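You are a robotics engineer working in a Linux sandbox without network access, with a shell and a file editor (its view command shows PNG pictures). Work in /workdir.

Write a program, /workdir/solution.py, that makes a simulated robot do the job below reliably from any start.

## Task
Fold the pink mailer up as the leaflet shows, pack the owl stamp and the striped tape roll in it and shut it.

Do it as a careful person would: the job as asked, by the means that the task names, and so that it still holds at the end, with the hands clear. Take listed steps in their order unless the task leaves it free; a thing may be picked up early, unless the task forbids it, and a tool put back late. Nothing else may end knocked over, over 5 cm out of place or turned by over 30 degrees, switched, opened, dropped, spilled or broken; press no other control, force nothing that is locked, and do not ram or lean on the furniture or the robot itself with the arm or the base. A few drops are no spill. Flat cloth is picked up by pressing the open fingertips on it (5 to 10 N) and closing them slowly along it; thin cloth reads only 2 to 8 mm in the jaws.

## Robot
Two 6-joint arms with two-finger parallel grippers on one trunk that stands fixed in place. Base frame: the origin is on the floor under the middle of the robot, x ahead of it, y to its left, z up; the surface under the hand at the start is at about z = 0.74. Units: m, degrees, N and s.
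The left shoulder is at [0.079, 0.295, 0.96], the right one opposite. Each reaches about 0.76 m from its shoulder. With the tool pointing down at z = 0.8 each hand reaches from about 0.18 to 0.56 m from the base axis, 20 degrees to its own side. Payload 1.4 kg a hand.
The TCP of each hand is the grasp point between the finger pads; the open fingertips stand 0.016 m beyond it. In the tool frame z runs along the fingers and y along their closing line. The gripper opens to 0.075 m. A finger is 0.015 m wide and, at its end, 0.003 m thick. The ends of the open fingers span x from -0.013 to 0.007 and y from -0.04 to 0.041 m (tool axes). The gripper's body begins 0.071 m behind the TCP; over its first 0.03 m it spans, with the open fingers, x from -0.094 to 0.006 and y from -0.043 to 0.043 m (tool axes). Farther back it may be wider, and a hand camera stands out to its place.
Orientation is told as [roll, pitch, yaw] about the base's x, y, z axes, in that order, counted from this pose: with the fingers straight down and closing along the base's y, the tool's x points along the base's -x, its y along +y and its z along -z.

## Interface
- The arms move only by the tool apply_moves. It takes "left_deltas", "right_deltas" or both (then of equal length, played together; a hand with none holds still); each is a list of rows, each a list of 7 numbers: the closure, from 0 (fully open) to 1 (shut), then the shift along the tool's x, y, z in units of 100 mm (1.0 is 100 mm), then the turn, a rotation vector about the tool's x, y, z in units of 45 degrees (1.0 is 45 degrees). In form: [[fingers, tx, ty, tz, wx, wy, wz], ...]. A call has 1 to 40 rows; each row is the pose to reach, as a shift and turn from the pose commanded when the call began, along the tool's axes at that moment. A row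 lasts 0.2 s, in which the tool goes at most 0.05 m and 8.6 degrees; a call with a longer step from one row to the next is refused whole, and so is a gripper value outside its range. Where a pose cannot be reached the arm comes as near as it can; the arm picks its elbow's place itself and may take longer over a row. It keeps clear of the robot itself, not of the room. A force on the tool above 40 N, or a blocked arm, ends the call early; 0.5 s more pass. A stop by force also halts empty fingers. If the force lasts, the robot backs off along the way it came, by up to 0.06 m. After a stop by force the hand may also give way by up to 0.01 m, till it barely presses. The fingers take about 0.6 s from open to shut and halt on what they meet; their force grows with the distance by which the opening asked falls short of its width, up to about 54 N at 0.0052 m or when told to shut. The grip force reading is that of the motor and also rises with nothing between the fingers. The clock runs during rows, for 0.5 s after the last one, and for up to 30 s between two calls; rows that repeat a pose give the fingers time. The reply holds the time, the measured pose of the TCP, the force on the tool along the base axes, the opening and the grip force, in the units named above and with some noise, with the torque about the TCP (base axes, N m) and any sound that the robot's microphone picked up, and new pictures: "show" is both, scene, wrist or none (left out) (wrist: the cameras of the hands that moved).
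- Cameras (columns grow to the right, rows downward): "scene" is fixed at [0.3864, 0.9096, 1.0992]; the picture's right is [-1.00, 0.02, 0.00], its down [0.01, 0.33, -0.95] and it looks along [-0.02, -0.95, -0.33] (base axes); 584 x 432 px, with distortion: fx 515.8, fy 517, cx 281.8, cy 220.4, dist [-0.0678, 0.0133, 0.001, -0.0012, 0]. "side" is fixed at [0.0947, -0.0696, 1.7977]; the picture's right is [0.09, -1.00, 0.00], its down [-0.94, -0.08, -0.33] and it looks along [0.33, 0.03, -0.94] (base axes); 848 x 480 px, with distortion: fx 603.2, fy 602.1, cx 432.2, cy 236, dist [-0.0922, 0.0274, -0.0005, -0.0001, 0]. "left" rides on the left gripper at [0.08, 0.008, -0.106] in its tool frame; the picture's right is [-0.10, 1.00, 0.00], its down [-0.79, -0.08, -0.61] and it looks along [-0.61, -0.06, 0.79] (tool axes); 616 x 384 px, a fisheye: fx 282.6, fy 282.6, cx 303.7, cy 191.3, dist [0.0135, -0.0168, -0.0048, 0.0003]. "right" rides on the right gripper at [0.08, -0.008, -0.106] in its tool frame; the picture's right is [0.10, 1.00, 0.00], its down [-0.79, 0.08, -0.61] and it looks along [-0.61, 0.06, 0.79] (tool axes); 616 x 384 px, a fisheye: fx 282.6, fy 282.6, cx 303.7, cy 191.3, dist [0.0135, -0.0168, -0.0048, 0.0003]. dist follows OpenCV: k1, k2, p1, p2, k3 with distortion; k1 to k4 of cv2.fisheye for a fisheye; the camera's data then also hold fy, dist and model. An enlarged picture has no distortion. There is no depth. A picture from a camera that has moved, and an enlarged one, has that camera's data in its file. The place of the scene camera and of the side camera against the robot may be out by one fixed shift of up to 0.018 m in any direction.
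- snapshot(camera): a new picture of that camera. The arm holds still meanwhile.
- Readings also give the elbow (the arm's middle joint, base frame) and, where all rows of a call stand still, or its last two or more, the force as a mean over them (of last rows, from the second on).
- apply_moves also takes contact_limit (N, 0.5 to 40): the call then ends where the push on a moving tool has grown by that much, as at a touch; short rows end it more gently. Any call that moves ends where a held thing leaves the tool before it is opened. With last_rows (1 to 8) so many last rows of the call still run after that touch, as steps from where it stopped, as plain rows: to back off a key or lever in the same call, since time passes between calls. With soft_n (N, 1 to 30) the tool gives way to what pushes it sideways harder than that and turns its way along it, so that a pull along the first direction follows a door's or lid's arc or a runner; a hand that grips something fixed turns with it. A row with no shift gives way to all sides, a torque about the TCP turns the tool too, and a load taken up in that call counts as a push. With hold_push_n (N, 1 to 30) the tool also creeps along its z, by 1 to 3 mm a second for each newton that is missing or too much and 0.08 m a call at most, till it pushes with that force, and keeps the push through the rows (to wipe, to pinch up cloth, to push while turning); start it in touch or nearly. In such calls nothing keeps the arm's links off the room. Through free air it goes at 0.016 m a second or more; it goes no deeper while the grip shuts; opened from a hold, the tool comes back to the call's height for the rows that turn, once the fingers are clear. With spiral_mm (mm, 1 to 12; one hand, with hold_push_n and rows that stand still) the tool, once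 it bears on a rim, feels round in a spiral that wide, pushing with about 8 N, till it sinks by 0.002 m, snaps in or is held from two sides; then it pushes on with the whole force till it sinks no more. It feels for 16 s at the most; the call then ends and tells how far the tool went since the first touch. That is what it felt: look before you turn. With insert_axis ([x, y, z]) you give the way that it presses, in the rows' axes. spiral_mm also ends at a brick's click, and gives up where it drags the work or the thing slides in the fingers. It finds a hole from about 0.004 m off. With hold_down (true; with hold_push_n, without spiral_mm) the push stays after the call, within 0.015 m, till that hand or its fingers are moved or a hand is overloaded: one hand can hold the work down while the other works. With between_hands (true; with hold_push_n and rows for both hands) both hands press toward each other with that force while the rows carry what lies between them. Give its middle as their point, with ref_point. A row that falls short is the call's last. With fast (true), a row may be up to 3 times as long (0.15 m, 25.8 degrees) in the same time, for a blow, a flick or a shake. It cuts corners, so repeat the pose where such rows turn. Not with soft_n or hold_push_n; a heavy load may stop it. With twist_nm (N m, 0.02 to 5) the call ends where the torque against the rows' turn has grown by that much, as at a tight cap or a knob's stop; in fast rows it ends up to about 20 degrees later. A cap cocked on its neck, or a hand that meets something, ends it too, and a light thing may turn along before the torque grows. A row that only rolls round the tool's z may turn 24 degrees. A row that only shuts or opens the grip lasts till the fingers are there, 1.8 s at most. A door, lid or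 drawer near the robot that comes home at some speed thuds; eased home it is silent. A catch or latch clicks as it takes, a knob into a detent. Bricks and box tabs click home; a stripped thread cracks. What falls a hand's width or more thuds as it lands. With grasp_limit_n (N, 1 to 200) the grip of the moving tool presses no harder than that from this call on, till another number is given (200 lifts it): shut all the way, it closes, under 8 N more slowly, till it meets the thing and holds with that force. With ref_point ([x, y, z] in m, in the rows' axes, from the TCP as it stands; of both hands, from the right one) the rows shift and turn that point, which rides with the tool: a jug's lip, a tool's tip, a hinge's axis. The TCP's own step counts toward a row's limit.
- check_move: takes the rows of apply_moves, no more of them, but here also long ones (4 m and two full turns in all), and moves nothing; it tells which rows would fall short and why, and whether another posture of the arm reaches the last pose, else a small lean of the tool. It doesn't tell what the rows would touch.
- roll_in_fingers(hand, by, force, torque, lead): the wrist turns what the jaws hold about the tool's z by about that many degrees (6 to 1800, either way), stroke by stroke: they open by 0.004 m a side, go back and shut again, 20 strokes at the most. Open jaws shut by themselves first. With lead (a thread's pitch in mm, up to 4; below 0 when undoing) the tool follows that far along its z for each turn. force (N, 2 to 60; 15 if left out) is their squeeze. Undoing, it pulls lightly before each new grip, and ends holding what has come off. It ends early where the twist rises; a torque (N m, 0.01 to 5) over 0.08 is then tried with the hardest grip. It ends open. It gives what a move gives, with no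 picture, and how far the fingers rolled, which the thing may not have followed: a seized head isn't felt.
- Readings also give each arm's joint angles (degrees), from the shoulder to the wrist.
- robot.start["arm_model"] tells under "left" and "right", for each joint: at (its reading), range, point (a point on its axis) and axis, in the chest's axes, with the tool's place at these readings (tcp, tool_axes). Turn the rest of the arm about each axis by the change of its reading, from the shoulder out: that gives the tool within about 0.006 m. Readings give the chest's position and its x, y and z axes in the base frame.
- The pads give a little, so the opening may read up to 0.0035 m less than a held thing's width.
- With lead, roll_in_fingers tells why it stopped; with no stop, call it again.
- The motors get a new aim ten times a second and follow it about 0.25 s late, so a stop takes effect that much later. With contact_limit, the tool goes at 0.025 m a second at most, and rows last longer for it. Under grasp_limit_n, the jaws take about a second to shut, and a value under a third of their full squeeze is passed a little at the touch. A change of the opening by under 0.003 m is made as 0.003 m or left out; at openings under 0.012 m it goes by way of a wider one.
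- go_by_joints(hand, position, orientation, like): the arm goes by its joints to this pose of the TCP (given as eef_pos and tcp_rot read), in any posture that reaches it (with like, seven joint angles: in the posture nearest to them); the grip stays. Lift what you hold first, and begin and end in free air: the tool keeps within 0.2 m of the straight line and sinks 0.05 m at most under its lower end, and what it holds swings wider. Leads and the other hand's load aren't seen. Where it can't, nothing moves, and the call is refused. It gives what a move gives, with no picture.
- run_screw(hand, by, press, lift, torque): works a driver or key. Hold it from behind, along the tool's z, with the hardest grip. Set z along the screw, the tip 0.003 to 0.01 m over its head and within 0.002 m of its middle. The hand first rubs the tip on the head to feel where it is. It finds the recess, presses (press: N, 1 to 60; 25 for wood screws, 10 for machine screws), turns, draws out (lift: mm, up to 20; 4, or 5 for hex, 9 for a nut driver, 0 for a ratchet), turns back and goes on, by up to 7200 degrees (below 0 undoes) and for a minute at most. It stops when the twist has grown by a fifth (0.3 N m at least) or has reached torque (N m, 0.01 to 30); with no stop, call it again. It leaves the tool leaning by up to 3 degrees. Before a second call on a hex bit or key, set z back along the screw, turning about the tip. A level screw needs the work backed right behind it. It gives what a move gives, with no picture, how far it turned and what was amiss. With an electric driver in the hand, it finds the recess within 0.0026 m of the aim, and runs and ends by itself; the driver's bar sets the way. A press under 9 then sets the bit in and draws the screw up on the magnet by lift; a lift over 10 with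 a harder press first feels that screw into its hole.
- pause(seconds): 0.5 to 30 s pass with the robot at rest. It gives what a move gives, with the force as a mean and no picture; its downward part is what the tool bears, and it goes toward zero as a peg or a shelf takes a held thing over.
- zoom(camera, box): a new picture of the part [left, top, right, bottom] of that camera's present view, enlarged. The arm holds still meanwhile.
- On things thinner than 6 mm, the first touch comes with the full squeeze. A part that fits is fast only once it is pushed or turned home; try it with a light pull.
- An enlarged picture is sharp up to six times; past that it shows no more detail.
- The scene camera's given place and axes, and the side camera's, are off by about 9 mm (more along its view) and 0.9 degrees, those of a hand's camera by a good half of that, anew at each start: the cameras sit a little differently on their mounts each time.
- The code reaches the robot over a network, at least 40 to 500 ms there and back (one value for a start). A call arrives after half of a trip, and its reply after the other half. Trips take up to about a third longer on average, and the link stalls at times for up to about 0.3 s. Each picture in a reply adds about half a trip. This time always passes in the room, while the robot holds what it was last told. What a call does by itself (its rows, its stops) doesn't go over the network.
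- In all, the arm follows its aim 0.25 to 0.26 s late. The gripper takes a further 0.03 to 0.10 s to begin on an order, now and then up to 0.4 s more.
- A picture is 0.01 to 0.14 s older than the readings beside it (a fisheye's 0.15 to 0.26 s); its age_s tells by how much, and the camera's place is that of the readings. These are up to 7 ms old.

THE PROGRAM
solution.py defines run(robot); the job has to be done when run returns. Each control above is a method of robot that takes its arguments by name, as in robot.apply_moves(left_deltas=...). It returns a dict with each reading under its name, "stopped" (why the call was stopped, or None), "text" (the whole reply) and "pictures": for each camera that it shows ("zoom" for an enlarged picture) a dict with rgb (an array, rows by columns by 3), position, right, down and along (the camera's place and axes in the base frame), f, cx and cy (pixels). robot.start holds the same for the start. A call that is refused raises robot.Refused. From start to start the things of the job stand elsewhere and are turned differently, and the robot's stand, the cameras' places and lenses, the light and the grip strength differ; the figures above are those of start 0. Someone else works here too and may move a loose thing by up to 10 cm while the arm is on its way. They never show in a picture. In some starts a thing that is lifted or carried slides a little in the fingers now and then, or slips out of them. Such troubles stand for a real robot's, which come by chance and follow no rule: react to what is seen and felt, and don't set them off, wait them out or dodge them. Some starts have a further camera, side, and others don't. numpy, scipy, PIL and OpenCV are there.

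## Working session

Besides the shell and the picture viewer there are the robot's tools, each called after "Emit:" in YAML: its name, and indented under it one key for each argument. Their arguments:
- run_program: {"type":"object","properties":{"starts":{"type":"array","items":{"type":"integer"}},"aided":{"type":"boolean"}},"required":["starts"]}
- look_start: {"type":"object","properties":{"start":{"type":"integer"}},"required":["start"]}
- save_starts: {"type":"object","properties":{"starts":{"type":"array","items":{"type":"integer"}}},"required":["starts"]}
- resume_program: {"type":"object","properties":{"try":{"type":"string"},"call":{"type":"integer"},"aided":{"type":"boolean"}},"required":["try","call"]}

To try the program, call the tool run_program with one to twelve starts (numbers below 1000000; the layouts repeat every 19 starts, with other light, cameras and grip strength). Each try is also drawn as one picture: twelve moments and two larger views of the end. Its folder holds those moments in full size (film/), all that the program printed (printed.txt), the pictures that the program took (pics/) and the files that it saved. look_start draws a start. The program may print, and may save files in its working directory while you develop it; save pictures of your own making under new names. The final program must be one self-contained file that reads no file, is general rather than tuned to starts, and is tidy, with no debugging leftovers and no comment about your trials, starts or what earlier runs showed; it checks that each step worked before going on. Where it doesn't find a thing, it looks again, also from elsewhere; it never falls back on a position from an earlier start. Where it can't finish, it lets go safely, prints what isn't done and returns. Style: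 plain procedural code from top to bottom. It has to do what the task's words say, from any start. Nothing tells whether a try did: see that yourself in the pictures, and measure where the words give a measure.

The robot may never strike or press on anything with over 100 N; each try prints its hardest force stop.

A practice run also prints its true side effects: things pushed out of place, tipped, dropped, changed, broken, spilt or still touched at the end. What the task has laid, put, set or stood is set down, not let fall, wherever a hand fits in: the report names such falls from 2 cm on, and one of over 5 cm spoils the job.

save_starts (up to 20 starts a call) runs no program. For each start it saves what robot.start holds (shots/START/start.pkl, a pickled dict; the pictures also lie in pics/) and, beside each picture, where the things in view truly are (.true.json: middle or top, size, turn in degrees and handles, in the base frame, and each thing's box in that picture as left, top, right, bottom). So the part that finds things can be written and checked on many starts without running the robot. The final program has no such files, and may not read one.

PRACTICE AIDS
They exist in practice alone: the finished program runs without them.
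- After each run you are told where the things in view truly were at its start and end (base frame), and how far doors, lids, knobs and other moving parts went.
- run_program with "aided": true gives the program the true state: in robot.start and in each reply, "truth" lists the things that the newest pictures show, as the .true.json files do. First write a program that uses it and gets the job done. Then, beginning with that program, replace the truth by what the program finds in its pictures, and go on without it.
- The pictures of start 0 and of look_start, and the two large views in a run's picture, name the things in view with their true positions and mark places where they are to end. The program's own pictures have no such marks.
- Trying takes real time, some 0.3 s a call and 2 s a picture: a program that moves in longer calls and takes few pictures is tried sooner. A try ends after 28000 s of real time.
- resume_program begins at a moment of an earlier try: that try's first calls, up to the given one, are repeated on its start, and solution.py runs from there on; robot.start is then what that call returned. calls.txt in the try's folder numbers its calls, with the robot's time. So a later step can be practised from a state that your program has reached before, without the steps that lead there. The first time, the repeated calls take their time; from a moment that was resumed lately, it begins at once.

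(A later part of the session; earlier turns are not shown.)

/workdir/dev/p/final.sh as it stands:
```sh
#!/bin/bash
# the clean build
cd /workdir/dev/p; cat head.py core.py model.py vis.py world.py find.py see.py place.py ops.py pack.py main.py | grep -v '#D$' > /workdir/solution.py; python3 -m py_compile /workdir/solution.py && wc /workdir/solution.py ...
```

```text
truly, at the start (base frame, m): pink mailer middle [0.302, 0.109, 0.741], turned -70.0 degrees; owl stamp middle [0.4, -0.236, 0.753], turned 85.0 degrees; pink mailer inside top [0.306, 0.111, 0.743], turned -70.0 degrees; striped tape roll middle [0.32, -0.222, 0.753], turned -100.0 degrees; order tray middle [0.361, -0.229, 0.744], turned 80.0 degrees; pink mailer right inner wall middle [0.368, -0.068, 0.741], turned to -0.0 degrees (shut 90.0, open 0.0); pink mailer right wall top middle [0.356, -0.036, 0.741], turned to -0.0 degrees (shut 90.0, open 0.0); pink mailer right outer wall middle [0.344, -0.003, 0.741], turned to -0.0 degrees (shut 90.0, open 0.0); pink mailer right front ear middle [0.263, -0.02, 0.741], turned to -0.0 degrees (shut 90.0, open 0.0); pink mailer front wall middle [0.225, 0.081, 0.741], turned to 0.0 degrees (shut 90.0, open 0.0); pink mailer left front ear middle [0.189, 0.182, 0.741], turned to -0.0 degrees (shut 90.0, open 0.0); pink mailer right back ear middle [0.416, 0.036, 0.741], turned to 0.0 degrees (shut 90.0, open 0.0); pink mailer left outer wall middle [0.261, 0.222, 0.741], turned to -0.0 degrees (shut 90.0, open 0.0); pink mailer back wall middle [0.38, 0.138, 0.741], turned to -0.0 degrees (shut 90.0, open 0.0); pink mailer left wall top middle [0.249, 0.255, 0.741], turned to -0.0 degrees (shut 90.0, open 0.0); pink mailer left back ear middle [0.342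, 0.238, 0.741], turned to 0.0 degrees (shut 90.0, open 0.0)
truly, at the end (base frame, m): pink mailer middle [0.354, 0.112, 0.741], turned -72.0 degrees; owl stamp middle [0.364, 0.08, 0.752], turned -162.0 degrees; pink mailer inside top [0.358, 0.114, 0.743], turned -72.0 degrees; striped tape roll middle [0.342, 0.136, 0.752], turned -24.0 degrees; pink mailer left wall top middle [0.328, 0.193, 0.804], turned to 91.2 degrees (shut 90.0, open 0.0); pink mailer left outer wall middle [0.327, 0.197, 0.773], turned to 89.6 degrees (shut 90.0, open 0.0); pink mailer left lid wing middle [0.333, 0.184, 0.779], turned to 95.1 degrees (shut 90.0, open 0.0); pink mailer left inner wall middle [0.329, 0.19, 0.774], turned to 88.2 degrees (shut 90.0, open 0.0); order tray middle [0.361, -0.229, 0.744], turned 80.0 degrees
truly, parts that move: pink mailer right inner wall turns from 90 (shut) to 0 (open) degrees: -0 at the start, -0 to 110.1 on the way, 87.4 at the end; pink mailer right wall top turns from 90 (shut) to 0 (open) degrees: -0 at the start, -1.2 to 98.2 on the way, 92 at the end; pink mailer right outer wall turns from 90 (shut) to 0 (open) degrees: -0 at the start, -0.2 to 90.6 on the way, 89.6 at the end; pink mailer right front ear turns from 90 (shut) to 0 (open) degrees: -0 at the start, -27.9 to 172 on the way, 89.4 at the end; pink mailer front wall turns from 90 (shut) to 0 (open) degrees: 0 at the start, 0 to 146.6 on the way, 89.2 at the end; pink mailer left front ear turns from 90 (shut) to 0 (open) degrees: -0 at the start, -27.9 to 172 on the way, 89.5 at the end; pink mailer right back ear turns from 90 (shut) to 0 (open) degrees: 0 at the start, 0 to 170 on the way, 89.5 at the end; pink mailer left outer wall turns from 90 (shut) to 0 (open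) degrees: -0 at the start, -0.2 to 90.5 on the way, 89.6 at the end

start 117: the program ran to its end; ended at 1556 s after 892 calls; force stops 0; side effects: none; picture: runs/063_start117/film.png
truly, at the start (base frame, m): pink mailer middle [0.279, 0.13, 0.741], turned -88.0 degrees; owl stamp middle [0.398, -0.224, 0.753], turned 142.0 degrees; pink mailer inside top [0.283, 0.13, 0.743], turned -88.0 degrees; striped tape roll middle [0.342, -0.283, 0.753], turned -43.0 degrees; pink mailer back wall middle [0.362, 0.132, 0.741], turned to -0.0 degrees (shut 90.0, open 0.0); order tray middle [0.37, -0.253, 0.744], turned 137.0 degrees; pink mailer right back ear middle [0.364, 0.025, 0.741], turned to 0.0 degrees (shut 90.0, open 0.0); pink mailer right outer wall middle [0.283, 0.01, 0.741], turned to -0.0 degrees (shut 90.0, open 0.0); pink mailer front wall middle [0.196, 0.127, 0.741], turned to 0.0 degrees (shut 90.0, open 0.0); pink mailer right wall top middle [0.284, -0.025, 0.741], turned to -0.0 degrees (shut 90.0, open 0.0); pink mailer lid middle [0.443, 0.135, 0.741], turned to -0.0 degrees (shut 90.0, open 0.0); pink mailer right front ear middle [0.201, 0.019, 0.741], turned to -0.0 degrees (shut 90.0, open 0.0); pink mailer right lid wing middle [0.446, 0.035, 0.741], turned to 0.0 degrees (shut 90.0, open 0.0); pink mailer left back ear middle [0.356, 0.24, 0.741], turned to 0.0 degrees (shut 90.0, open 0.0); pink mailer right inner wall middle [0.285, -0.059, 0.741], turned to -0.0 degrees (shut 90.0, open 0.0); pink mailer left outer wall middle [0.274, 0.25, 0.741], turned to -0.0 degrees (shut 90.0, open 0.0)
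truly, at the end (base frame, m): pink mailer middle [0.357, 0.114, 0.741], turned -72.0 degrees; owl stamp middle [0.357, 0.139, 0.752], turned -162.0 degrees; pink mailer inside top [0.36, 0.115, 0.743], turned -72.0 degrees; striped tape roll middle [0.368, 0.088, 0.752], turned 32.0 degrees; pink mailer left wall top middle [0.33, 0.195, 0.804], turned to 93.3 degrees (shut 90.0, open 0.0); pink mailer left outer wall middle [0.329, 0.198, 0.773], turned to 89.6 degrees (shut 90.0, open 0.0); pink mailer left lid wing middle [0.334, 0.187, 0.779], turned to 91.5 degrees (shut 90.0, open 0.0); pink mailer left inner wall middle [0.331, 0.191, 0.773], turned to 86.1 degrees (shut 90.0, open 0.0); order tray middle [0.37, -0.253, 0.744], turned 137.0 degrees
truly, parts that move: pink mailer back wall turns from 90 (shut) to 0 (open) degrees: -0 at the start, -0.2 to 91.2 on the way, 91.2 at the end; pink mailer right back ear turns from 90 (shut) to 0 (open) degrees: 0 at the start, 0 to 168.8 on the way, 89.5 at the end; pink mailer right outer wall turns from 90 (shut) to 0 (open) degrees: -0 at the start, -0.1 to 90.5 on the way, 89.6 at the end; pink mailer front wall turns from 90 (shut) to 0 (open) degrees: 0 at the start, 0 to 151.7 on the way, 89.2 at the end; pink mailer right wall top turns from 90 (shut) to 0 (open) degrees: -0 at the start, -0.6 to 99.3 on the way, 86.5 at the end; pink mailer lid turns from 90 (shut) to 0 (open) degrees: -0 at the start, -1.3 to 91.5 on the way, 91.5 at the end; pink mailer right front ear turns from 90 (shut) to 0 (open) degrees: -0 at the start, -47.3 to 172 on the way, 89.4 at the end; pink mailer right lid wing turns from 90 (shut) to 0 (open) degrees: 0 at the start, 0 to 172 on the way, 92.2 at the end

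start 118: the program ran to its end; ended at 1629 s after 904 calls; force stops 0; side effects: none; picture: runs/063_start118/film.png
truly, at the start (base frame, m): pink mailer middle [0.31, 0.173, 0.741], turned -79.0 degrees; owl stamp middle [0.464, -0.177, 0.753], turned -169.0 degrees; pink mailer inside top [0.314, 0.174, 0.743], turned -79.0 degrees; striped tape roll middle [0.473, -0.258, 0.753], turned 6.0 degrees; pink mailer right outer wall middle [0.333, 0.055, 0.741], turned to -0.0 degrees (shut 90.0, open 0.0); pink mailer front wall middle [0.229, 0.157, 0.741], turned to 0.0 degrees (shut 90.0, open 0.0); pink mailer right front ear middle [0.251, 0.052, 0.741], turned to -0.0 degrees (shut 90.0, open 0.0); pink mailer back wall middle [0.391, 0.189, 0.741], turned to -0.0 degrees (shut 90.0, open 0.0); pink mailer right wall top middle [0.34, 0.021, 0.741], turned to -0.0 degrees (shut 90.0, open 0.0); pink mailer right back ear middle [0.411, 0.083, 0.741], turned to 0.0 degrees (shut 90.0, open 0.0); pink mailer right inner wall middle [0.346, -0.012, 0.741], turned to -0.0 degrees (shut 90.0, open 0.0); pink mailer left outer wall middle [0.287, 0.291, 0.741], turned to -0.0 degrees (shut 90.0, open 0.0); pink mailer left front ear middle [0.209, 0.263, 0.741], turned to -0.0 degrees (shut 90.0, open 0.0); pink mailer left back ear middle [0.369, 0.294, 0.741], turned to 0.0 degrees (shut 90.0, open 0.0); pink mailer lid middle [0.471, 0.205, 0.741], turned to -0.0 degrees (shut 90.0, open 0.0); pink mailer right lid wing middle [0.49, 0.107, 0.741], turned to 0.0 degrees (shut 90.0, open 0.0)
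truly, at the end (base frame, m): pink mailer middle [0.353, 0.162, 0.741], turned -127.0 degrees; owl stamp middle [0.336, 0.132, 0.752], turned 143.0 degrees; pink mailer inside top [0.357, 0.159, 0.743], turned -127.0 degrees; striped tape roll middle [0.374, 0.18, 0.752], turned -14.0 degrees; pink mailer left wall top middle [0.405, 0.23, 0.805], turned to 89.2 degrees (shut 90.0, open 0.0); pink mailer left front ear middle [0.382, 0.247, 0.772], turned to 89.4 degrees (shut 90.0, open 0.0); pink mailer left lid wing middle [0.4, 0.221, 0.779], turned to 93.2 degrees (shut 90.0, open 0.0); pink mailer left outer wall middle [0.407, 0.232, 0.773], turned to 89.6 degrees (shut 90.0, open 0.0); pink mailer left inner wall middle [0.403, 0.227, 0.774], turned to 90.2 degrees (shut 90.0, open 0.0); pink mailer lid middle [0.354, 0.162, 0.802], turned to 91.5 degrees (shut 90.0, open 0.0); pink mailer front wall middle [0.312, 0.193, 0.773], turned to 89.2 degrees (shut 90.0, open 0.0); pink mailer tuck flap middle [0.314, 0.191, 0.772], turned to 88.1 degrees (shut 90.0, open 0.0)
truly, parts that move: pink mailer right outer wall turns from 90 (shut) to 0 (open) degrees: -0 at the start, -0.2 to 90.4 on the way, 89.6 at the end; pink mailer front wall turns from 90 (shut) to 0 (open) degrees: 0 at the start, 0 to 154.2 on the way, 89.2 at the end; pink mailer right front ear turns from 90 (shut) to 0 (open) degrees: -0 at the start, -53.7 to 172 on the way, 89.4 at the end; pink mailer back wall turns from 90 (shut) to 0 (open) degrees: -0 at the start, -0.1 to 91.2 on the way, 91.2 at the end; pink mailer right wall top turns from 90 (shut) to 0 (open) degrees: -0 at the start, -0.4 to 99.3 on the way, 93.4 at the end; pink mailer right back ear turns from 90 (shut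) to 0 (open) degrees: 0 at the start, 0 to 168.2 on the way, 89.5 at the end; pink mailer right inner wall turns from 90 (shut) to 0 (open) degrees: -0 at the start, -0 to 110.1 on the way, 86 at the end; pink mailer left outer wall turns from 90 (shut) to 0 (open) degrees: -0 at the start, -0.2 to 90.4 on the way, 89.6 at the end

start 119: the program ran to its end; ended at 1643 s after 871 calls; force stops 0; side effects: none; picture: runs/063_start119/film.png
truly, at the start (base frame, m): pink mailer middle [0.28, 0.142, 0.741], turned -58.0 degrees; owl stamp middle [0.268, -0.184, 0.753], turned -125.0 degrees; pink mailer inside top [0.283, 0.144, 0.743], turned -58.0 degrees; striped tape roll middle [0.331, -0.237, 0.753], turned 50.0 degrees; pink mailer back wall middle [0.35, 0.186, 0.741], turned to -0.0 degrees (shut 90.0, open 0.0); pink mailer lid middle [0.419, 0.23, 0.741], turned to -0.0 degrees (shut 90.0, open 0.0); pink mailer left back ear middle [0.291, 0.276, 0.741], turned to 0.0 degrees (shut 90.0, open 0.0); pink mailer right back ear middle [0.406, 0.094, 0.741], turned to 0.0 degrees (shut 90.0, open 0.0); pink mailer left lid wing middle [0.365, 0.314, 0.741], turned to 0.0 degrees (shut 90.0, open 0.0); pink mailer right lid wing middle [0.472, 0.145, 0.741], turned to 0.0 degrees (shut 90.0, open 0.0); pink mailer left outer wall middle [0.216, 0.244, 0.741], turned to -0.0 degrees (shut 90.0, open 0.0); pink mailer right outer wall middle [0.343, 0.04, 0.741], turned to -0.0 degrees (shut 90.0, open 0.0); pink mailer tuck flap middle [0.485, 0.271, 0.741], turned to -0.0 degrees (shut 90.0, open 0.0); pink mailer front wall middle [0.21, 0.098, 0.741], turned to 0.0 degrees (shut 90.0, open 0.0); pink mailer left wall top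 middle [0.197, 0.273, 0.741], turned to -0.0 degrees (shut 90.0, open 0.0); pink mailer right wall top middle [0.362, 0.011, 0.741], turned to -0.0 degrees (shut 90.0, open 0.0)
truly, at the end (base frame, m): pink mailer middle [0.34, 0.125, 0.741], turned -68.0 degrees; owl stamp middle [0.352, 0.103, 0.752], turned 22.0 degrees; pink mailer inside top [0.344, 0.127, 0.743], turned -68.0 degrees; striped tape roll middle [0.332, 0.151, 0.752], turned 166.0 degrees; pink mailer left wall top middle [0.309, 0.204, 0.804], turned to 93.7 degrees (shut 90.0, open 0.0); pink mailer left outer wall middle [0.307, 0.207, 0.773], turned to 89.6 degrees (shut 90.0, open 0.0); pink mailer left lid wing middle [0.314, 0.196, 0.779], turned to 93.0 degrees (shut 90.0, open 0.0); pink mailer left inner wall middle [0.31, 0.201, 0.773], turned to 85.6 degrees (shut 90.0, open 0.0); order tray middle [0.298, -0.21, 0.744], turned -130.0 degrees
truly, parts that move: pink mailer back wall turns from 90 (shut) to 0 (open) degrees: -0 at the start, -0.2 to 91.2 on the way, 91.2 at the end; pink mailer lid turns from 90 (shut) to 0 (open) degrees: -0 at the start, -1.3 to 91.5 on the way, 91.4 at the end; pink mailer left back ear turns from 90 (shut) to 0 (open) degrees: 0 at the start, 0 to 167.8 on the way, 89.5 at the end; pink mailer right back ear turns from 90 (shut) to 0 (open) degrees: 0 at the start, 0 to 172 on the way, 89.5 at the end; pink mailer left lid wing turns from 90 (shut) to 0 (open) degrees: 0 at the start, -0.8 to 172 on the way, 93 at the end; pink mailer right lid wing turns from 90 (shut) to 0 (open) degrees: 0 at the start, 0 to 172 on the way, 92.5 at the end; pink mailer left outer wall turns from 90 (shut) to 0 (open) degrees: -0 at the start, -0.2 to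 90.5 on the way, 89.6 at the end; pink mailer right outer wall turns from 90 (shut) to 0 (open) degrees: -0 at the start, -0.2 to 90.5 on the way, 89.6 at the end

start 120: the program ran to its end; ended at 1609 s after 905 calls; force stops 0; side effects: none; picture: runs/063_start120/film.png
truly, at the start (base frame, m): pink mailer middle [0.419, 0.116, 0.741], turned -105.0 degrees; owl stamp middle [0.41, -0.171, 0.753], turned 165.0 degrees; pink mailer inside top [0.423, 0.115, 0.743], turned -105.0 degrees; striped tape roll middle [0.383, -0.249, 0.753], turned -20.0 degrees; pink mailer front wall middle [0.339, 0.137, 0.741], turned to 0.0 degrees (shut 90.0, open 0.0); pink mailer right inner wall middle [0.371, -0.067, 0.741], turned to -0.0 degrees (shut 90.0, open 0.0); pink mailer right front ear middle [0.313, 0.032, 0.741], turned to -0.0 degrees (shut 90.0, open 0.0); pink mailer right wall top middle [0.38, -0.034, 0.741], turned to -0.0 degrees (shut 90.0, open 0.0); order tray middle [0.397, -0.209, 0.744], turned 160.0 degrees; pink mailer right outer wall middle [0.388, 0.0, 0.741], turned to -0.0 degrees (shut 90.0, open 0.0); pink mailer left front ear middle [0.367, 0.24, 0.741], turned to -0.0 degrees (shut 90.0, open 0.0); pink mailer right back ear middle [0.471, -0.009, 0.741], turned to 0.0 degrees (shut 90.0, open 0.0); pink mailer left outer wall middle [0.449, 0.232, 0.741], turned to -0.0 degrees (shut 90.0, open 0.0); pink mailer back wall middle [0.499, 0.095, 0.741], turned to -0.0 degrees (shut 90.0, open 0.0); pink mailer left wall top middle [0.458, 0.266, 0.741], turned to -0.0 degrees (shut 90.0, open 0.0); pink mailer left back ear middle [0.525, 0.199, 0.741], turned to 0.0 degrees (shut 90.0, open 0.0)
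truly, at the end (base frame, m): pink mailer middle [0.358, 0.131, 0.741], turned -70.0 degrees; owl stamp middle [0.371, 0.098, 0.752], turned -160.0 degrees; pink mailer inside top [0.362, 0.132, 0.743], turned -70.0 degrees; striped tape roll middle [0.344, 0.151, 0.752], turned 60.0 degrees; pink mailer left wall top middle [0.329, 0.211, 0.805], turned to 89.0 degrees (shut 90.0, open 0.0); pink mailer left outer wall middle [0.328, 0.214, 0.773], turned to 89.6 degrees (shut 90.0, open 0.0); pink mailer left lid wing middle [0.334, 0.203, 0.779], turned to 92.4 degrees (shut 90.0, open 0.0); pink mailer left inner wall middle [0.331, 0.207, 0.774], turned to 90.3 degrees (shut 90.0, open 0.0); order tray middle [0.397, -0.209, 0.744], turned 160.0 degrees
truly, parts that move: pink mailer front wall turns from 90 (shut) to 0 (open) degrees: 0 at the start, 0 to 154.4 on the way, 89.2 at the end; pink mailer right inner wall turns from 90 (shut) to 0 (open) degrees: -0 at the start, -0.4 to 110.9 on the way, 98.1 at the end; pink mailer right front ear turns from 90 (shut) to 0 (open) degrees: -0 at the start, -56.6 to 172 on the way, 89.5 at the end; pink mailer right wall top turns from 90 (shut) to 0 (open) degrees: -0 at the start, -0.3 to 98.9 on the way, 81.2 at the end; pink mailer right outer wall turns from 90 (shut) to 0 (open) degrees: -0 at the start, -0.2 to 90.4 on the way, 89.6 at the end; pink mailer left front ear turns from 90 (shut) to 0 (open) degrees: -0 at the start, -54.7 to 172 on the way, 89.4 at the end; pink mailer right back ear turns from 90 (shut) to 0 (open) degrees: 0 at the start, 0 to 159.4 on the way, 89.5 at the end; pink mailer left outer wall turns from 90 (shut) to 0 (open) degrees: -0 at the start, -0.2 to 90.4 on the way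, 89.6 at the end
Trying again to pack the stamp and the tape: the tape roll is not in the fingers

start 121: the program ran to its end; ended at 1540 s after 882 calls; force stops 0; side effects: none; picture: runs/063_start121/film.png
truly, at the start (base frame, m): pink mailer middle [0.35, 0.21, 0.741], turned -52.0 degrees; owl stamp middle [0.375, -0.127, 0.753], turned -54.0 degrees; pink mailer inside top [0.354, 0.212, 0.743], turned -52.0 degrees; striped tape roll middle [0.446, -0.085, 0.753], turned 121.0 degrees; pink mailer front wall middle [0.285, 0.159, 0.741], turned to 0.0 degrees (shut 90.0, open 0.0); pink mailer left front ear middle [0.22, 0.245, 0.741], turned to -0.0 degrees (shut 90.0, open 0.0); pink mailer left outer wall middle [0.277, 0.305, 0.741], turned to -0.0 degrees (shut 90.0, open 0.0); pink mailer right front ear middle [0.351, 0.075, 0.741], turned to -0.0 degrees (shut 90.0, open 0.0); order tray middle [0.41, -0.107, 0.744], turned -59.0 degrees; pink mailer left wall top middle [0.256, 0.332, 0.741], turned to -0.0 degrees (shut 90.0, open 0.0); pink mailer back wall middle [0.416, 0.26, 0.741], turned to -0.0 degrees (shut 90.0, open 0.0); pink mailer right outer wall middle [0.424, 0.115, 0.741], turned to -0.0 degrees (shut 90.0, open 0.0); pink mailer left back ear middle [0.349, 0.345, 0.741], turned to 0.0 degrees (shut 90.0, open 0.0); pink mailer left inner wall middle [0.235, 0.359, 0.741], turned to -0.0 degrees (shut 90.0, open 0.0); pink mailer right wall top middle [0.445, 0.087, 0.741], turned to -0.0 degrees (shut 90.0, open 0.0); pink mailer right back ear middle [0.481, 0.174, 0.741], turned to 0.0 degrees (shut 90.0, open 0.0)
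truly, at the end (base frame, m): pink mailer middle [0.388, 0.132, 0.741], turned -86.0 degrees; owl stamp middle [0.389, 0.101, 0.752], turned 4.0 degrees; pink mailer inside top [0.392, 0.132, 0.743], turned -86.0 degrees; striped tape roll middle [0.384, 0.152, 0.752], turned -145.0 degrees; pink mailer left wall top middle [0.381, 0.217, 0.805], turned to 89.9 degrees (shut 90.0, open 0.0); pink mailer left outer wall middle [0.381, 0.22, 0.773], turned to 89.6 degrees (shut 90.0, open 0.0); pink mailer left lid wing middle [0.383, 0.208, 0.779], turned to 91.9 degrees (shut 90.0, open 0.0); pink mailer left inner wall middle [0.382, 0.213, 0.774], turned to 89.4 degrees (shut 90.0, open 0.0)
truly, parts that move: pink mailer front wall turns from 90 (shut) to 0 (open) degrees: 0 at the start, 0 to 149.4 on the way, 89.2 at the end; pink mailer left front ear turns from 90 (shut) to 0 (open) degrees: -0 at the start, -38.3 to 172 on the way, 89.4 at the end; pink mailer left outer wall turns from 90 (shut) to 0 (open) degrees: -0 at the start, -0.2 to 90.5 on the way, 89.6 at the end; pink mailer right front ear turns from 90 (shut) to 0 (open) degrees: -0 at the start, -38.3 to 172 on the way, 89.5 at the end; pink mailer left wall top turns from 90 (shut) to 0 (open) degrees: -0 at the start, -0.3 to 99.3 on the way, 89.9 at the end; pink mailer back wall turns from 90 (shut) to 0 (open) degrees: -0 at the start, -0.2 to 91.2 on the way, 91.2 at the end; pink mailer right outer wall turns from 90 (shut) to 0 (open) degrees: -0 at the start, -0.2 to 90.6 on the way, 89.6 at the end; pink mailer left back ear turns from 90 (shut) to 0 (open) degrees: 0 at the start, 0 to 168.5 on the way, 89.5 at the end
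Trying again to lock the sides: the right hand is held up
```

```bash
cd /workdir; cp solution.py dev/solution_063.py; cp -r dev/p dev/p_063
ls runs/063_start110 runs/063_start110/film; ls runs/063_start110/pics | tail -8; python3 - <<'EOF'
import cv2,glob,numpy as np
ims=[]
for n in range(110,122):
    fs=sorted(glob.glob('/workdir/runs/063_start%d/pics/*.png'%n)); 
    f=[x for x in fs if 'zoom' in x][-1]
    im=cv2.resize(cv2.imread(f),(400,290)); cv2.putText(im,'%d %s'%(n,f.split('/')[-1]),(4,16),0,.5,(0,255,255),1); ims.append(im)
cv2.imwrite('/workdir/m.png',np.vstack([np.hstack(ims[i:i+4]) for i in (0,4,8)]))
EOF
```

```text
runs/063_start110:
calls.txt
film
film.png
pics
printed.txt
solution.py

runs/063_start110/film:
00_0s.png
01_51s.png
02_127s.png
03_207s.png
04_327s.png
05_480s.png
06_751s.png
07_924s.png
08_1140s.png
09_1383s.png
10_1581s.png
11_1911s.png
920_left.json
920_left.png
921_zoom.json
921_zoom.png
922_zoom.json
922_zoom.png
923_right.json
923_right.png
```

View /workdir/m.png

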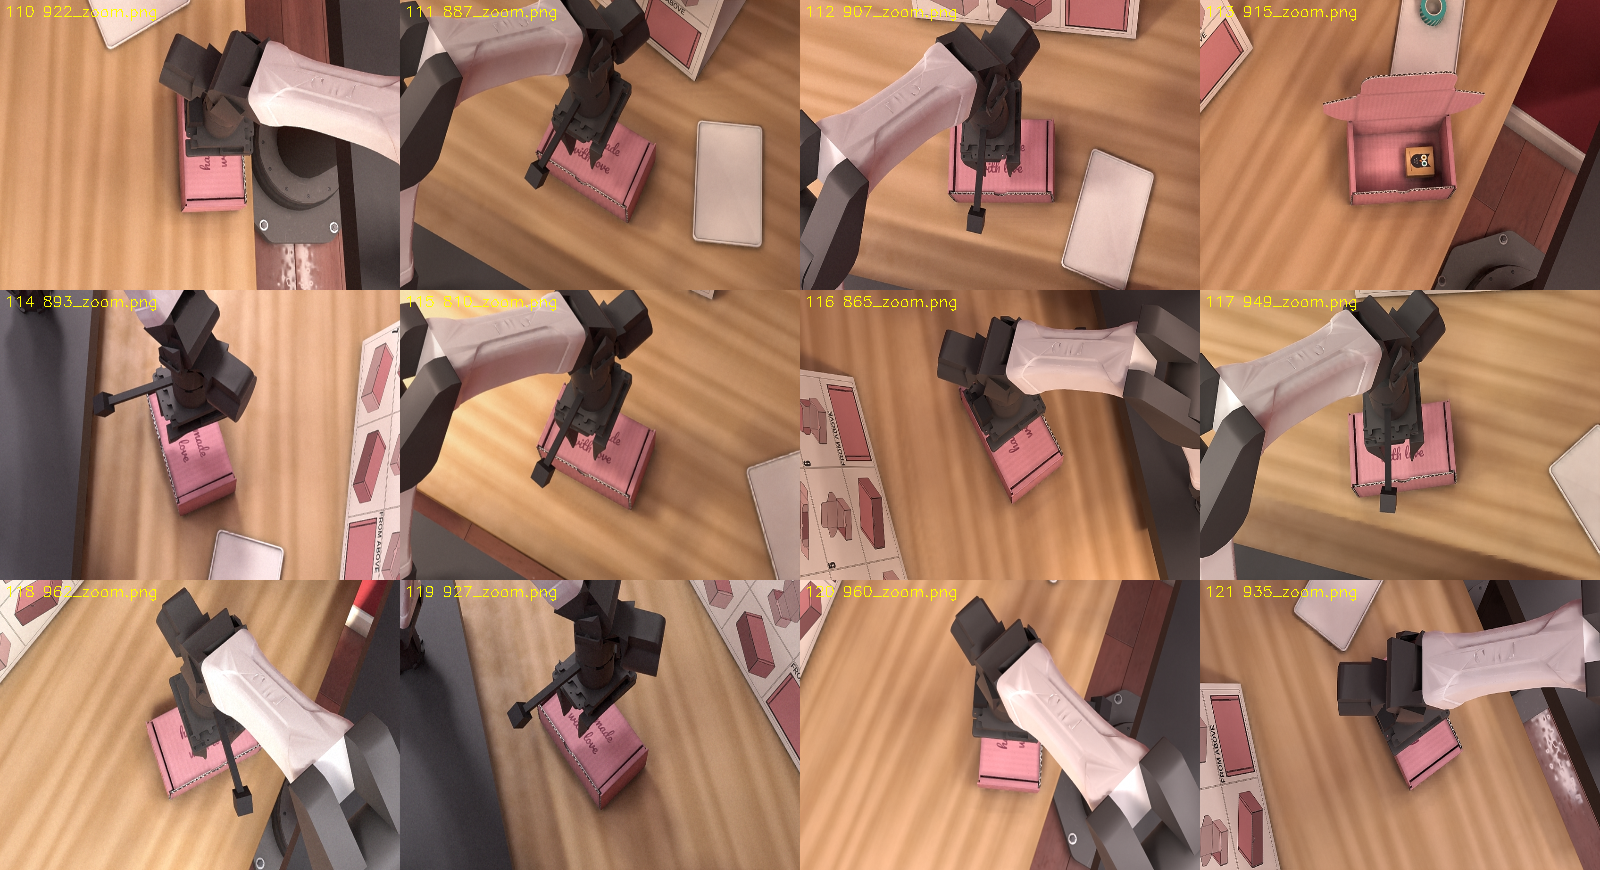

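```bash
cd /workdir/dev/p; cat pack.py
```

```text
# ---------------------------------------------------------------- packing

ITEMS = {'owl stamp': 0.042, 'tape roll': 0.048}
PAD = np.array([-0.003, 0, 0.009])
PAD_HEIGHT = 0.011
TRAY_FLOOR = 0.004
SLOT = 0.028


def pick_ways(name, turn, lean):
    M = np.linalg.inv(S.box) @ flat_pose(*S.places[name])
    R = frame(-UP, M[:3, :3] @ rot(UP, turn) @ V) @ rot(V, lean)
    on_tray = (np.abs(apply(np.linalg.inv(flat_pose(*S.places['tray'])), [*S.places[name][:2], TABLE])[:2]) < [0.06, 0.09]).all()
    place = M[:3, 3] + (PAD_HEIGHT + (TRAY_FLOOR if on_tray else CARD * in_mailer(name))) * UP
    grip = grip_for(ITEMS[name] + (0.008 if in_mailer(name) else 0.02))
    return [way(place + z * UP, R, grip, PAD) for z in (0.1, 0.025, 0)], abs(lean) * 1e-4


def put_ways(name, at, sign, lean):
    R, place = frame(-UP, sign * U) @ rot(V, lean), at * U + (CARD + PAD_HEIGHT) * UP
    ways = [way(place + z * UP, R, grip_for(ITEMS[name] + 0.004), PAD) for z in (0.085, 0.012, 0)]
    return ways[:2] + [pushing(ways[2], -3 * UP)], abs(lean) * 1e-4


def in_mailer(name):
    return (np.abs(apply(np.linalg.inv(S.box), [*S.places[name][:2], TABLE])[:2]) < [0.066, 0.036]).all()


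def picks(name, **only):
    turns = (0, 180) if name == 'owl stamp' else range(0, 360, 20)
    furnish(without=name)
    found = rated(options(pick_ways, product([name], turns, only.get('leans', range(-45, 46, 15))), card_but(), most=300), S.box, only.get('hands', HANDS))
    furnish()
    return found


def put_job(name, h, leans):
    slots = [-np.sign(at[0]) * SLOT for at in S.packed.values()] or [-SLOT, SLOT]
    return options(put_ways, product([name], slots, (1, -1), leans), card_but(['base']), hands=[h], least=0.009), None


def seek(name):
    """Looks for a thing all over the table, from afar and then from nearer."""
    for attempt in range(5):
        views = overview() if not attempt else [glance(apply(np.linalg.inv(S.box), [*S.places['tray'][:2], TABLE]) * (attempt % 2), 90 * attempt)]
        if find_item(views, name, S.places['tray'], 0.16) or find_item(views, name, (0.42, 0, 0), 0.45):
            return
    raise Trouble('the %s is not to be seen' % name)


def holds(h, name):
    return ITEMS[name] - 0.007 < S.last[h + '_opening'] < ITEMS[name] + 0.011


def pick_up(name):
    """Takes a thing with the hand and the lean with which it can also be put into the mailer."""
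    def jobs():
        found = [o for o in picks(name) if o.room > 0.006]
        return [put_job(name, h, {o.choice[2] for o in found if o.hand == h}) for h in HANDS]

    seek(name)
    put, _ = plan(jobs)
    h, lean = put.hand, put.choice[3]
    park(OTHER[h])
    for _ in range(4):
        found = picks(name, hands=[h], leans=[lean])
        if not found:
            raise Trouble('the %s is out of reach' % name)
        o, expected = min(found, key=lambda o: apart(S.box @ o.ways[0].pose, S.command[h])[1] * 4e-5 - merit(o.room, o.cost)), S.places[name]
        go_line(o)  #D
        travel(h, o.ways[0])
        view = picture(h)
        if not (find_item([view], name, expected, 0.025) or find_item([view], name, expected, 0.13)):
            raise Trouble('the %s is not where it was' % name)
        if np.linalg.norm((S.places[name] - expected)[:2]) < 0.012:
            break
    turn = o.choice[1] + expected[2] - S.places[name][2]
    ways, _ = pick_ways(name, turn if name == 'tape roll' else 180 * round(turn / 180), lean)
    settle(h, ways[1], 0.002)
    follow(0.006, rest=1, **{h: ways[2]})
    line('down', h, PAD)  #D
    for w in ways:
        w.grip = 1.
    follow(rest=5, limit=20, **{h: ways[2]})
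    line('gripped', h, PAD)  #D
    if not holds(h, name):
        raise Trouble('the %s is not in the fingers' % name)
    S.carrying, S.lean = h, lean
    del S.places[name]
    furnish()
    follow(0.01, **{h: ways[1::-1]})


def put_in(name):
    """Sets the thing in the fingers down in the mailer."""
    h = S.carrying
    found = best(S.box, [put_job(name, h, [S.lean])]) or best(S.box, [put_job(name, h, range(-45, 46, 15))])
    if found is None:
        raise Trouble('no room to put the %s in' % name)
    ways = found.worker.ways
    go_line(found.worker)  #D
    free = ways[2].grip
    for w in ways:
        w.grip = 1.
    travel(h, ways[0])
    still_there(h)
    if not holds(h, name):
        raise Trouble('the %s has slipped' % name)
    settle(h, ways[0], 0.0015)
    line('above', h, PAD)  #D
    track(h, [shifted(ways[1], 0.03 * UP), ways[1]], 0.008)
    follow(0.004, rest=1, **{h: ways[2]})
    line('set', h, PAD)  #D
    S.carrying = None
    for w in ways:
        w.grip = grip_for(max(S.last[h + '_opening'] + 0.005, 2 * HALF_OPEN * (1 - free)))
    follow(rest=3, limit=200, **{h: ways[2]})
    line('opened', h, PAD)  #D
    follow(0.008, **{h: [pushing(ways[2], NO_FORCE), ways[1], ways[0]]})
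    S.packed[name] = found.worker.choice[1], 0
    check(h)


def pack(names):
    """Puts a thing into the mailer and sees that it lies there."""
    name, S.folds = names[0], []
    if S.carrying and not holds(S.carrying, name):
        S.carrying = None
    if not S.carrying:
        pick_up(name)
    put_in(name)
    at = apply(S.box, [*S.packed.pop(name), 0])
    for turn in (90, 0, 180):
        view = glance(np.array([0, -0.01, 0.02]), turn)
        loosen(0.004, 2)
        take_in([view])
        if find_item([view], name, (*at[:2], 0), 0.04) and in_mailer(name):
            S.packed[name] = apply(np.linalg.inv(S.box), [*S.places.pop(name)[:2], TABLE])[:2]
            return
    raise Trouble('the %s does not lie in the mailer' % name)
```

```bash
cd /workdir/dev/p; cat place.py; ls /workdir/runs | tail -15; cat /workdir/runs/063*113*/printed.txt
```

```text
# ---------------------------------------------------------------- taking hold

CARD = 2 * HALF
LEANS = range(-30, 41, 10)


def press_ways(spot, across, grip, sign, lean, force):
    """Two fingertips come down on flat card and press it."""
    R = frame(rot(across, lean) @ -UP, sign * np.cross(across, UP))
    tip = corner(R, -UP) * [1, 0, 1]
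    ways = [way(spot + z * UP, R, grip, tip) for z in (0.05, 0.012, CARD)]
    return ways + [pushing(ways[-1], -force * UP)], abs(lean) * 1e-4


def clamp_ways(name, at, sign, lean, force=0, most=180):
    """The fingers take an upright panel by its faces, from above, and press it down; they lean it back to the most that it may stand at."""
    hinge, out, up, axis = crease(name, at)
    along, normal = rot(axis, S.angles[name]) @ out, rot(axis, S.angles[name]) @ up
    R = frame(rot(normal, lean) @ -along, sign * axis)
    place = hinge + (PANELS[name].length - 0.023) * along
    ways = [way(place + z * along, R, 0.55) for z in (0.05, 0.034, 0)] + [way(place, R, 1.), way(place, R, 1., force=-force * along)]
    back, spring = rot(axis, min(0, most - S.angles[name])), 0.4 * np.clip(S.angles[name] - most, 0, 8)
    return ways + [way(hinge + back @ (place - hinge), back @ R, 1., force=-force * along - spring * normal)], abs(lean) * 1.2e-4


def hold(o):
    h, ways = approach(o)
    settle(h, ways[1], 0.002)
    follow(0.005, rest=1, **{h: ways[2:]})
    S.holding[h] = ways[-2::-1]
    line('hold', h, ways[1].point)  #D


def let_go(h):
    ways, S.holding[h] = S.holding[h], None
    follow(0.008, 3, **{h: ways})


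# ---------------------------------------------------------------- placing the mailer

CLEAR = 0.018
WORKSPACE = np.array([[0.24, -0.08, -175], [0.5, 0.32, -5]])
HANDY = np.array([0.39, 0.13, -90])


def card_room(places):
    """How far the mailer stays from the things round it, and its base from the table's edge, at each of some places."""
    M = np.array(list(panel_frames(np.eye(4), S.angles).values()))[EDGE_PANEL[::3]]
    dots = laid_out(np.einsum('nij,nj->ni', M[:, :3, :3], EDGE_POINTS[::3]) + M[:, :3, 3], places)
    base = laid_out(border(0.088, 0.052, 0, 2) if S.angles['back wall'] > 20 else border(0.06, 0.05, 0, 2) + 0.055 * V, places)
    return np.minimum(S.things.query(dots, distance_upper_bound=0.03)[0].min(1), base[..., 0].min(1) - S.edge + 0.008)


def route_to(goal):
    """Places through which the mailer can slide to a goal without brushing anything, or None."""
    here = flat_place(S.box)
    need = min(CLEAR, card_room(here[None])[0]) - 0.004
    middles = [(here + goal) / 2, np.r_[goal[:2], here[2]], np.r_[here[:2], goal[2]]]
    for aside, middle in product([(0, 0, 0), (0, 0.04, 0), (-0.03, 0.02, 0), (-0.03, 0.07, 0)], middles):
        legs = [(here, middle + aside), (middle + aside, goal)]
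        path = np.concatenate([np.linspace(a, b, 2 + int(np.abs((b - a) / [0.012, 0.012, 4]).max()))[1:] for a, b in legs])
        if card_room(path).min() >= need:
            return path


def better_place(jobs, least_cost, top):
    """The route to a place where one of the jobs can be done with more merit than that, or None."""
    here, path = flat_place(S.box), None
    places = np.random.default_rng(0).uniform(*WORKSPACE, (4000, 3))
    if not handles():
        places[:, 2] = here[2]
    places = places[card_room(places) > CLEAR]
    scale = [0.025, 0.025, 6e-5]
    effort = np.linalg.norm((places - here) * scale, axis=1) + np.linalg.norm((places - HANDY) * scale, axis=1) - np.linalg.norm((here - HANDY) * scale)
    for count, i in enumerate(np.argsort(effort)):
        if merit(ROOMY, least_cost) - effort[i] < top or path is not None and count > 250:
            break
        found = best(flat_pose(*places[i]), jobs)
        if found and found.merit - effort[i] > top:
            route = route_to(places[i])
            if route is not None:
                path, top = route, found.merit - effort[i]
                S.why = 'room %.0f cost %.0f/%.0f n%d' % (found.room * 1000, found.cost * 1000, least_cost * 1000, count)  #D
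    return path


def plan(make_jobs):
    """Chooses one of some jobs and the hands' ways for it, after moving the mailer if the arms lack room where it lies."""
    for moves_left in range(4, -1, -1):
        jobs = [job for job in make_jobs() if [] not in job]
        found = best(S.box, jobs)
        least_cost = min([sum(min(group.options[0].cost for group in side) for side in job if side) for job in jobs], default=0)
        if not jobs or not moves_left or found and found.merit > merit(0.012, least_cost + 0.004):
            break
        if moves_left == 4:
            find_tray(overview())
        path = better_place(jobs, least_cost, found.merit + 0.003 if found else -np.inf)
        if path is None:
            break
        print('  move', np.round(flat_place(S.box), 3), '->', np.round(path[-1], 3), S.why, 'from', found and '%.0f cost %.0f' % (found.room * 1000, found.cost * 1000))  #D
        carry([flat_pose(*place) for place in path])
    if found is None:
        raise Trouble('no room for the hands')
    S.room = found.room  #D
    return found.worker, found.helper


def handles():
    """Places on upright panels by which the mailer can be taken."""
    if S.angles['front wall'] > 65:
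        return [('front wall', at) for at in (-0.04, -0.02, 0.02, 0.04)] + [(side + ' outer wall', -0.025) for side in S.locked]
    return [(name, 0.0775) for name in BACK_EARS if S.angles[name] > 65]


def taken_along(M, w):
    M = np.linalg.inv(S.box) @ M
    return way(apply(M @ w.pose, w.point), M[:3, :3] @ w.pose[:3, :3], w.grip, w.point, w.force)


def carry_ways(name, at, sign, lean, path):
    ways, _ = clamp_ways(name, at, sign, lean)
    return ways[:4] + [taken_along(M, ways[3]) for M in path] + [taken_along(path[-1], w) for w in ways[2::-1]], 0.01 * (1 + ways[0].pose[2, 2])


def drag_ways(turn, sign, lean, path):
    """With nothing to take hold of, the shut fingers press on the blank's middle and slide it."""
    ways, cost = press_ways(np.array([0, 0.06, 0]), rot(UP, turn) @ U, 1., sign, lean, 9)
    pull = pushing(ways[3], ways[3].force + 7 * unit((np.linalg.inv(S.box) @ path[-1])[:3, 3]))
    return ways + [taken_along(M, pull) for M in path] + [taken_along(path[-1], w) for w in ways[::-1]], cost


def carry(path):
    """Slides the mailer along a path, or as far along it as one grasp allows."""
    for share in (1, 0.7, 0.45, 0.25):
        part = path[:int(np.ceil(len(path) * share))]
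        ways = [group for name, at in handles() for group in options(carry_ways, product([name], [at], (1, -1), range(-45, 46, 15), [part]), moved=card_but([name]))]
        found = best(S.box, [(ways or options(drag_ways, product(range(0, 180, 30), (1, -1), (-15, 0, 15), [part]), moved=card_but()), None)])
        if found and found.room > 0.005:
            break
    if not found:
        raise Trouble('the mailer cannot be moved')
    S.room = found.room  #D
    h, ways = approach(found.worker)
    settle(h, ways[1], 0.002)
    follow(0.006, rest=1, **{h: ways[2:4]})
    before = true_pose(h)
    if handles():
        ways = [taken_along(M, standing(h)) for M in part]
        follow(0.012, 4, rest=1, **{h: ways})
        settle(h, ways[-1], 0.003)
    else:
        follow(0.012, 4, rest=1, **{h: ways[4:-4]})
    after = true_pose(h)
    line('carried', h, TIP)  #D
    draw_back(h, 0.55 if handles() else 1., 0, 0.055)
    R = rotv(logr(after[:3, :3] @ before[:3, :3].T) * UP)
    S.box = T((apply(after, TIP) - R @ apply(before, TIP)) * [1, 1, 0], R) @ S.box
    loosen(0.008, 3)
    check(h)
061_start97
061_start99
062_start106
063_start110
063_start111
063_start112
063_start113
063_start114
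063_start115
063_start116
063_start117
063_start118
063_start119
063_start120
063_start121
Trying again to pack the stamp and the tape: no room for the hands
Trying again to pack the stamp and the tape: no room for the hands
Trying again to pack the stamp and the tape: no room for the hands
Trying again to pack the stamp and the tape: no room for the hands
Trying again to pack the stamp and the tape: no room for the hands
Trying again to pack the stamp and the tape: no room for the hands
Trying again to pack the stamp and the tape: no room for the hands
Stopped: could not pack the stamp and the tape. Still to do: pack the stamp and the tape, shut the lid.
```

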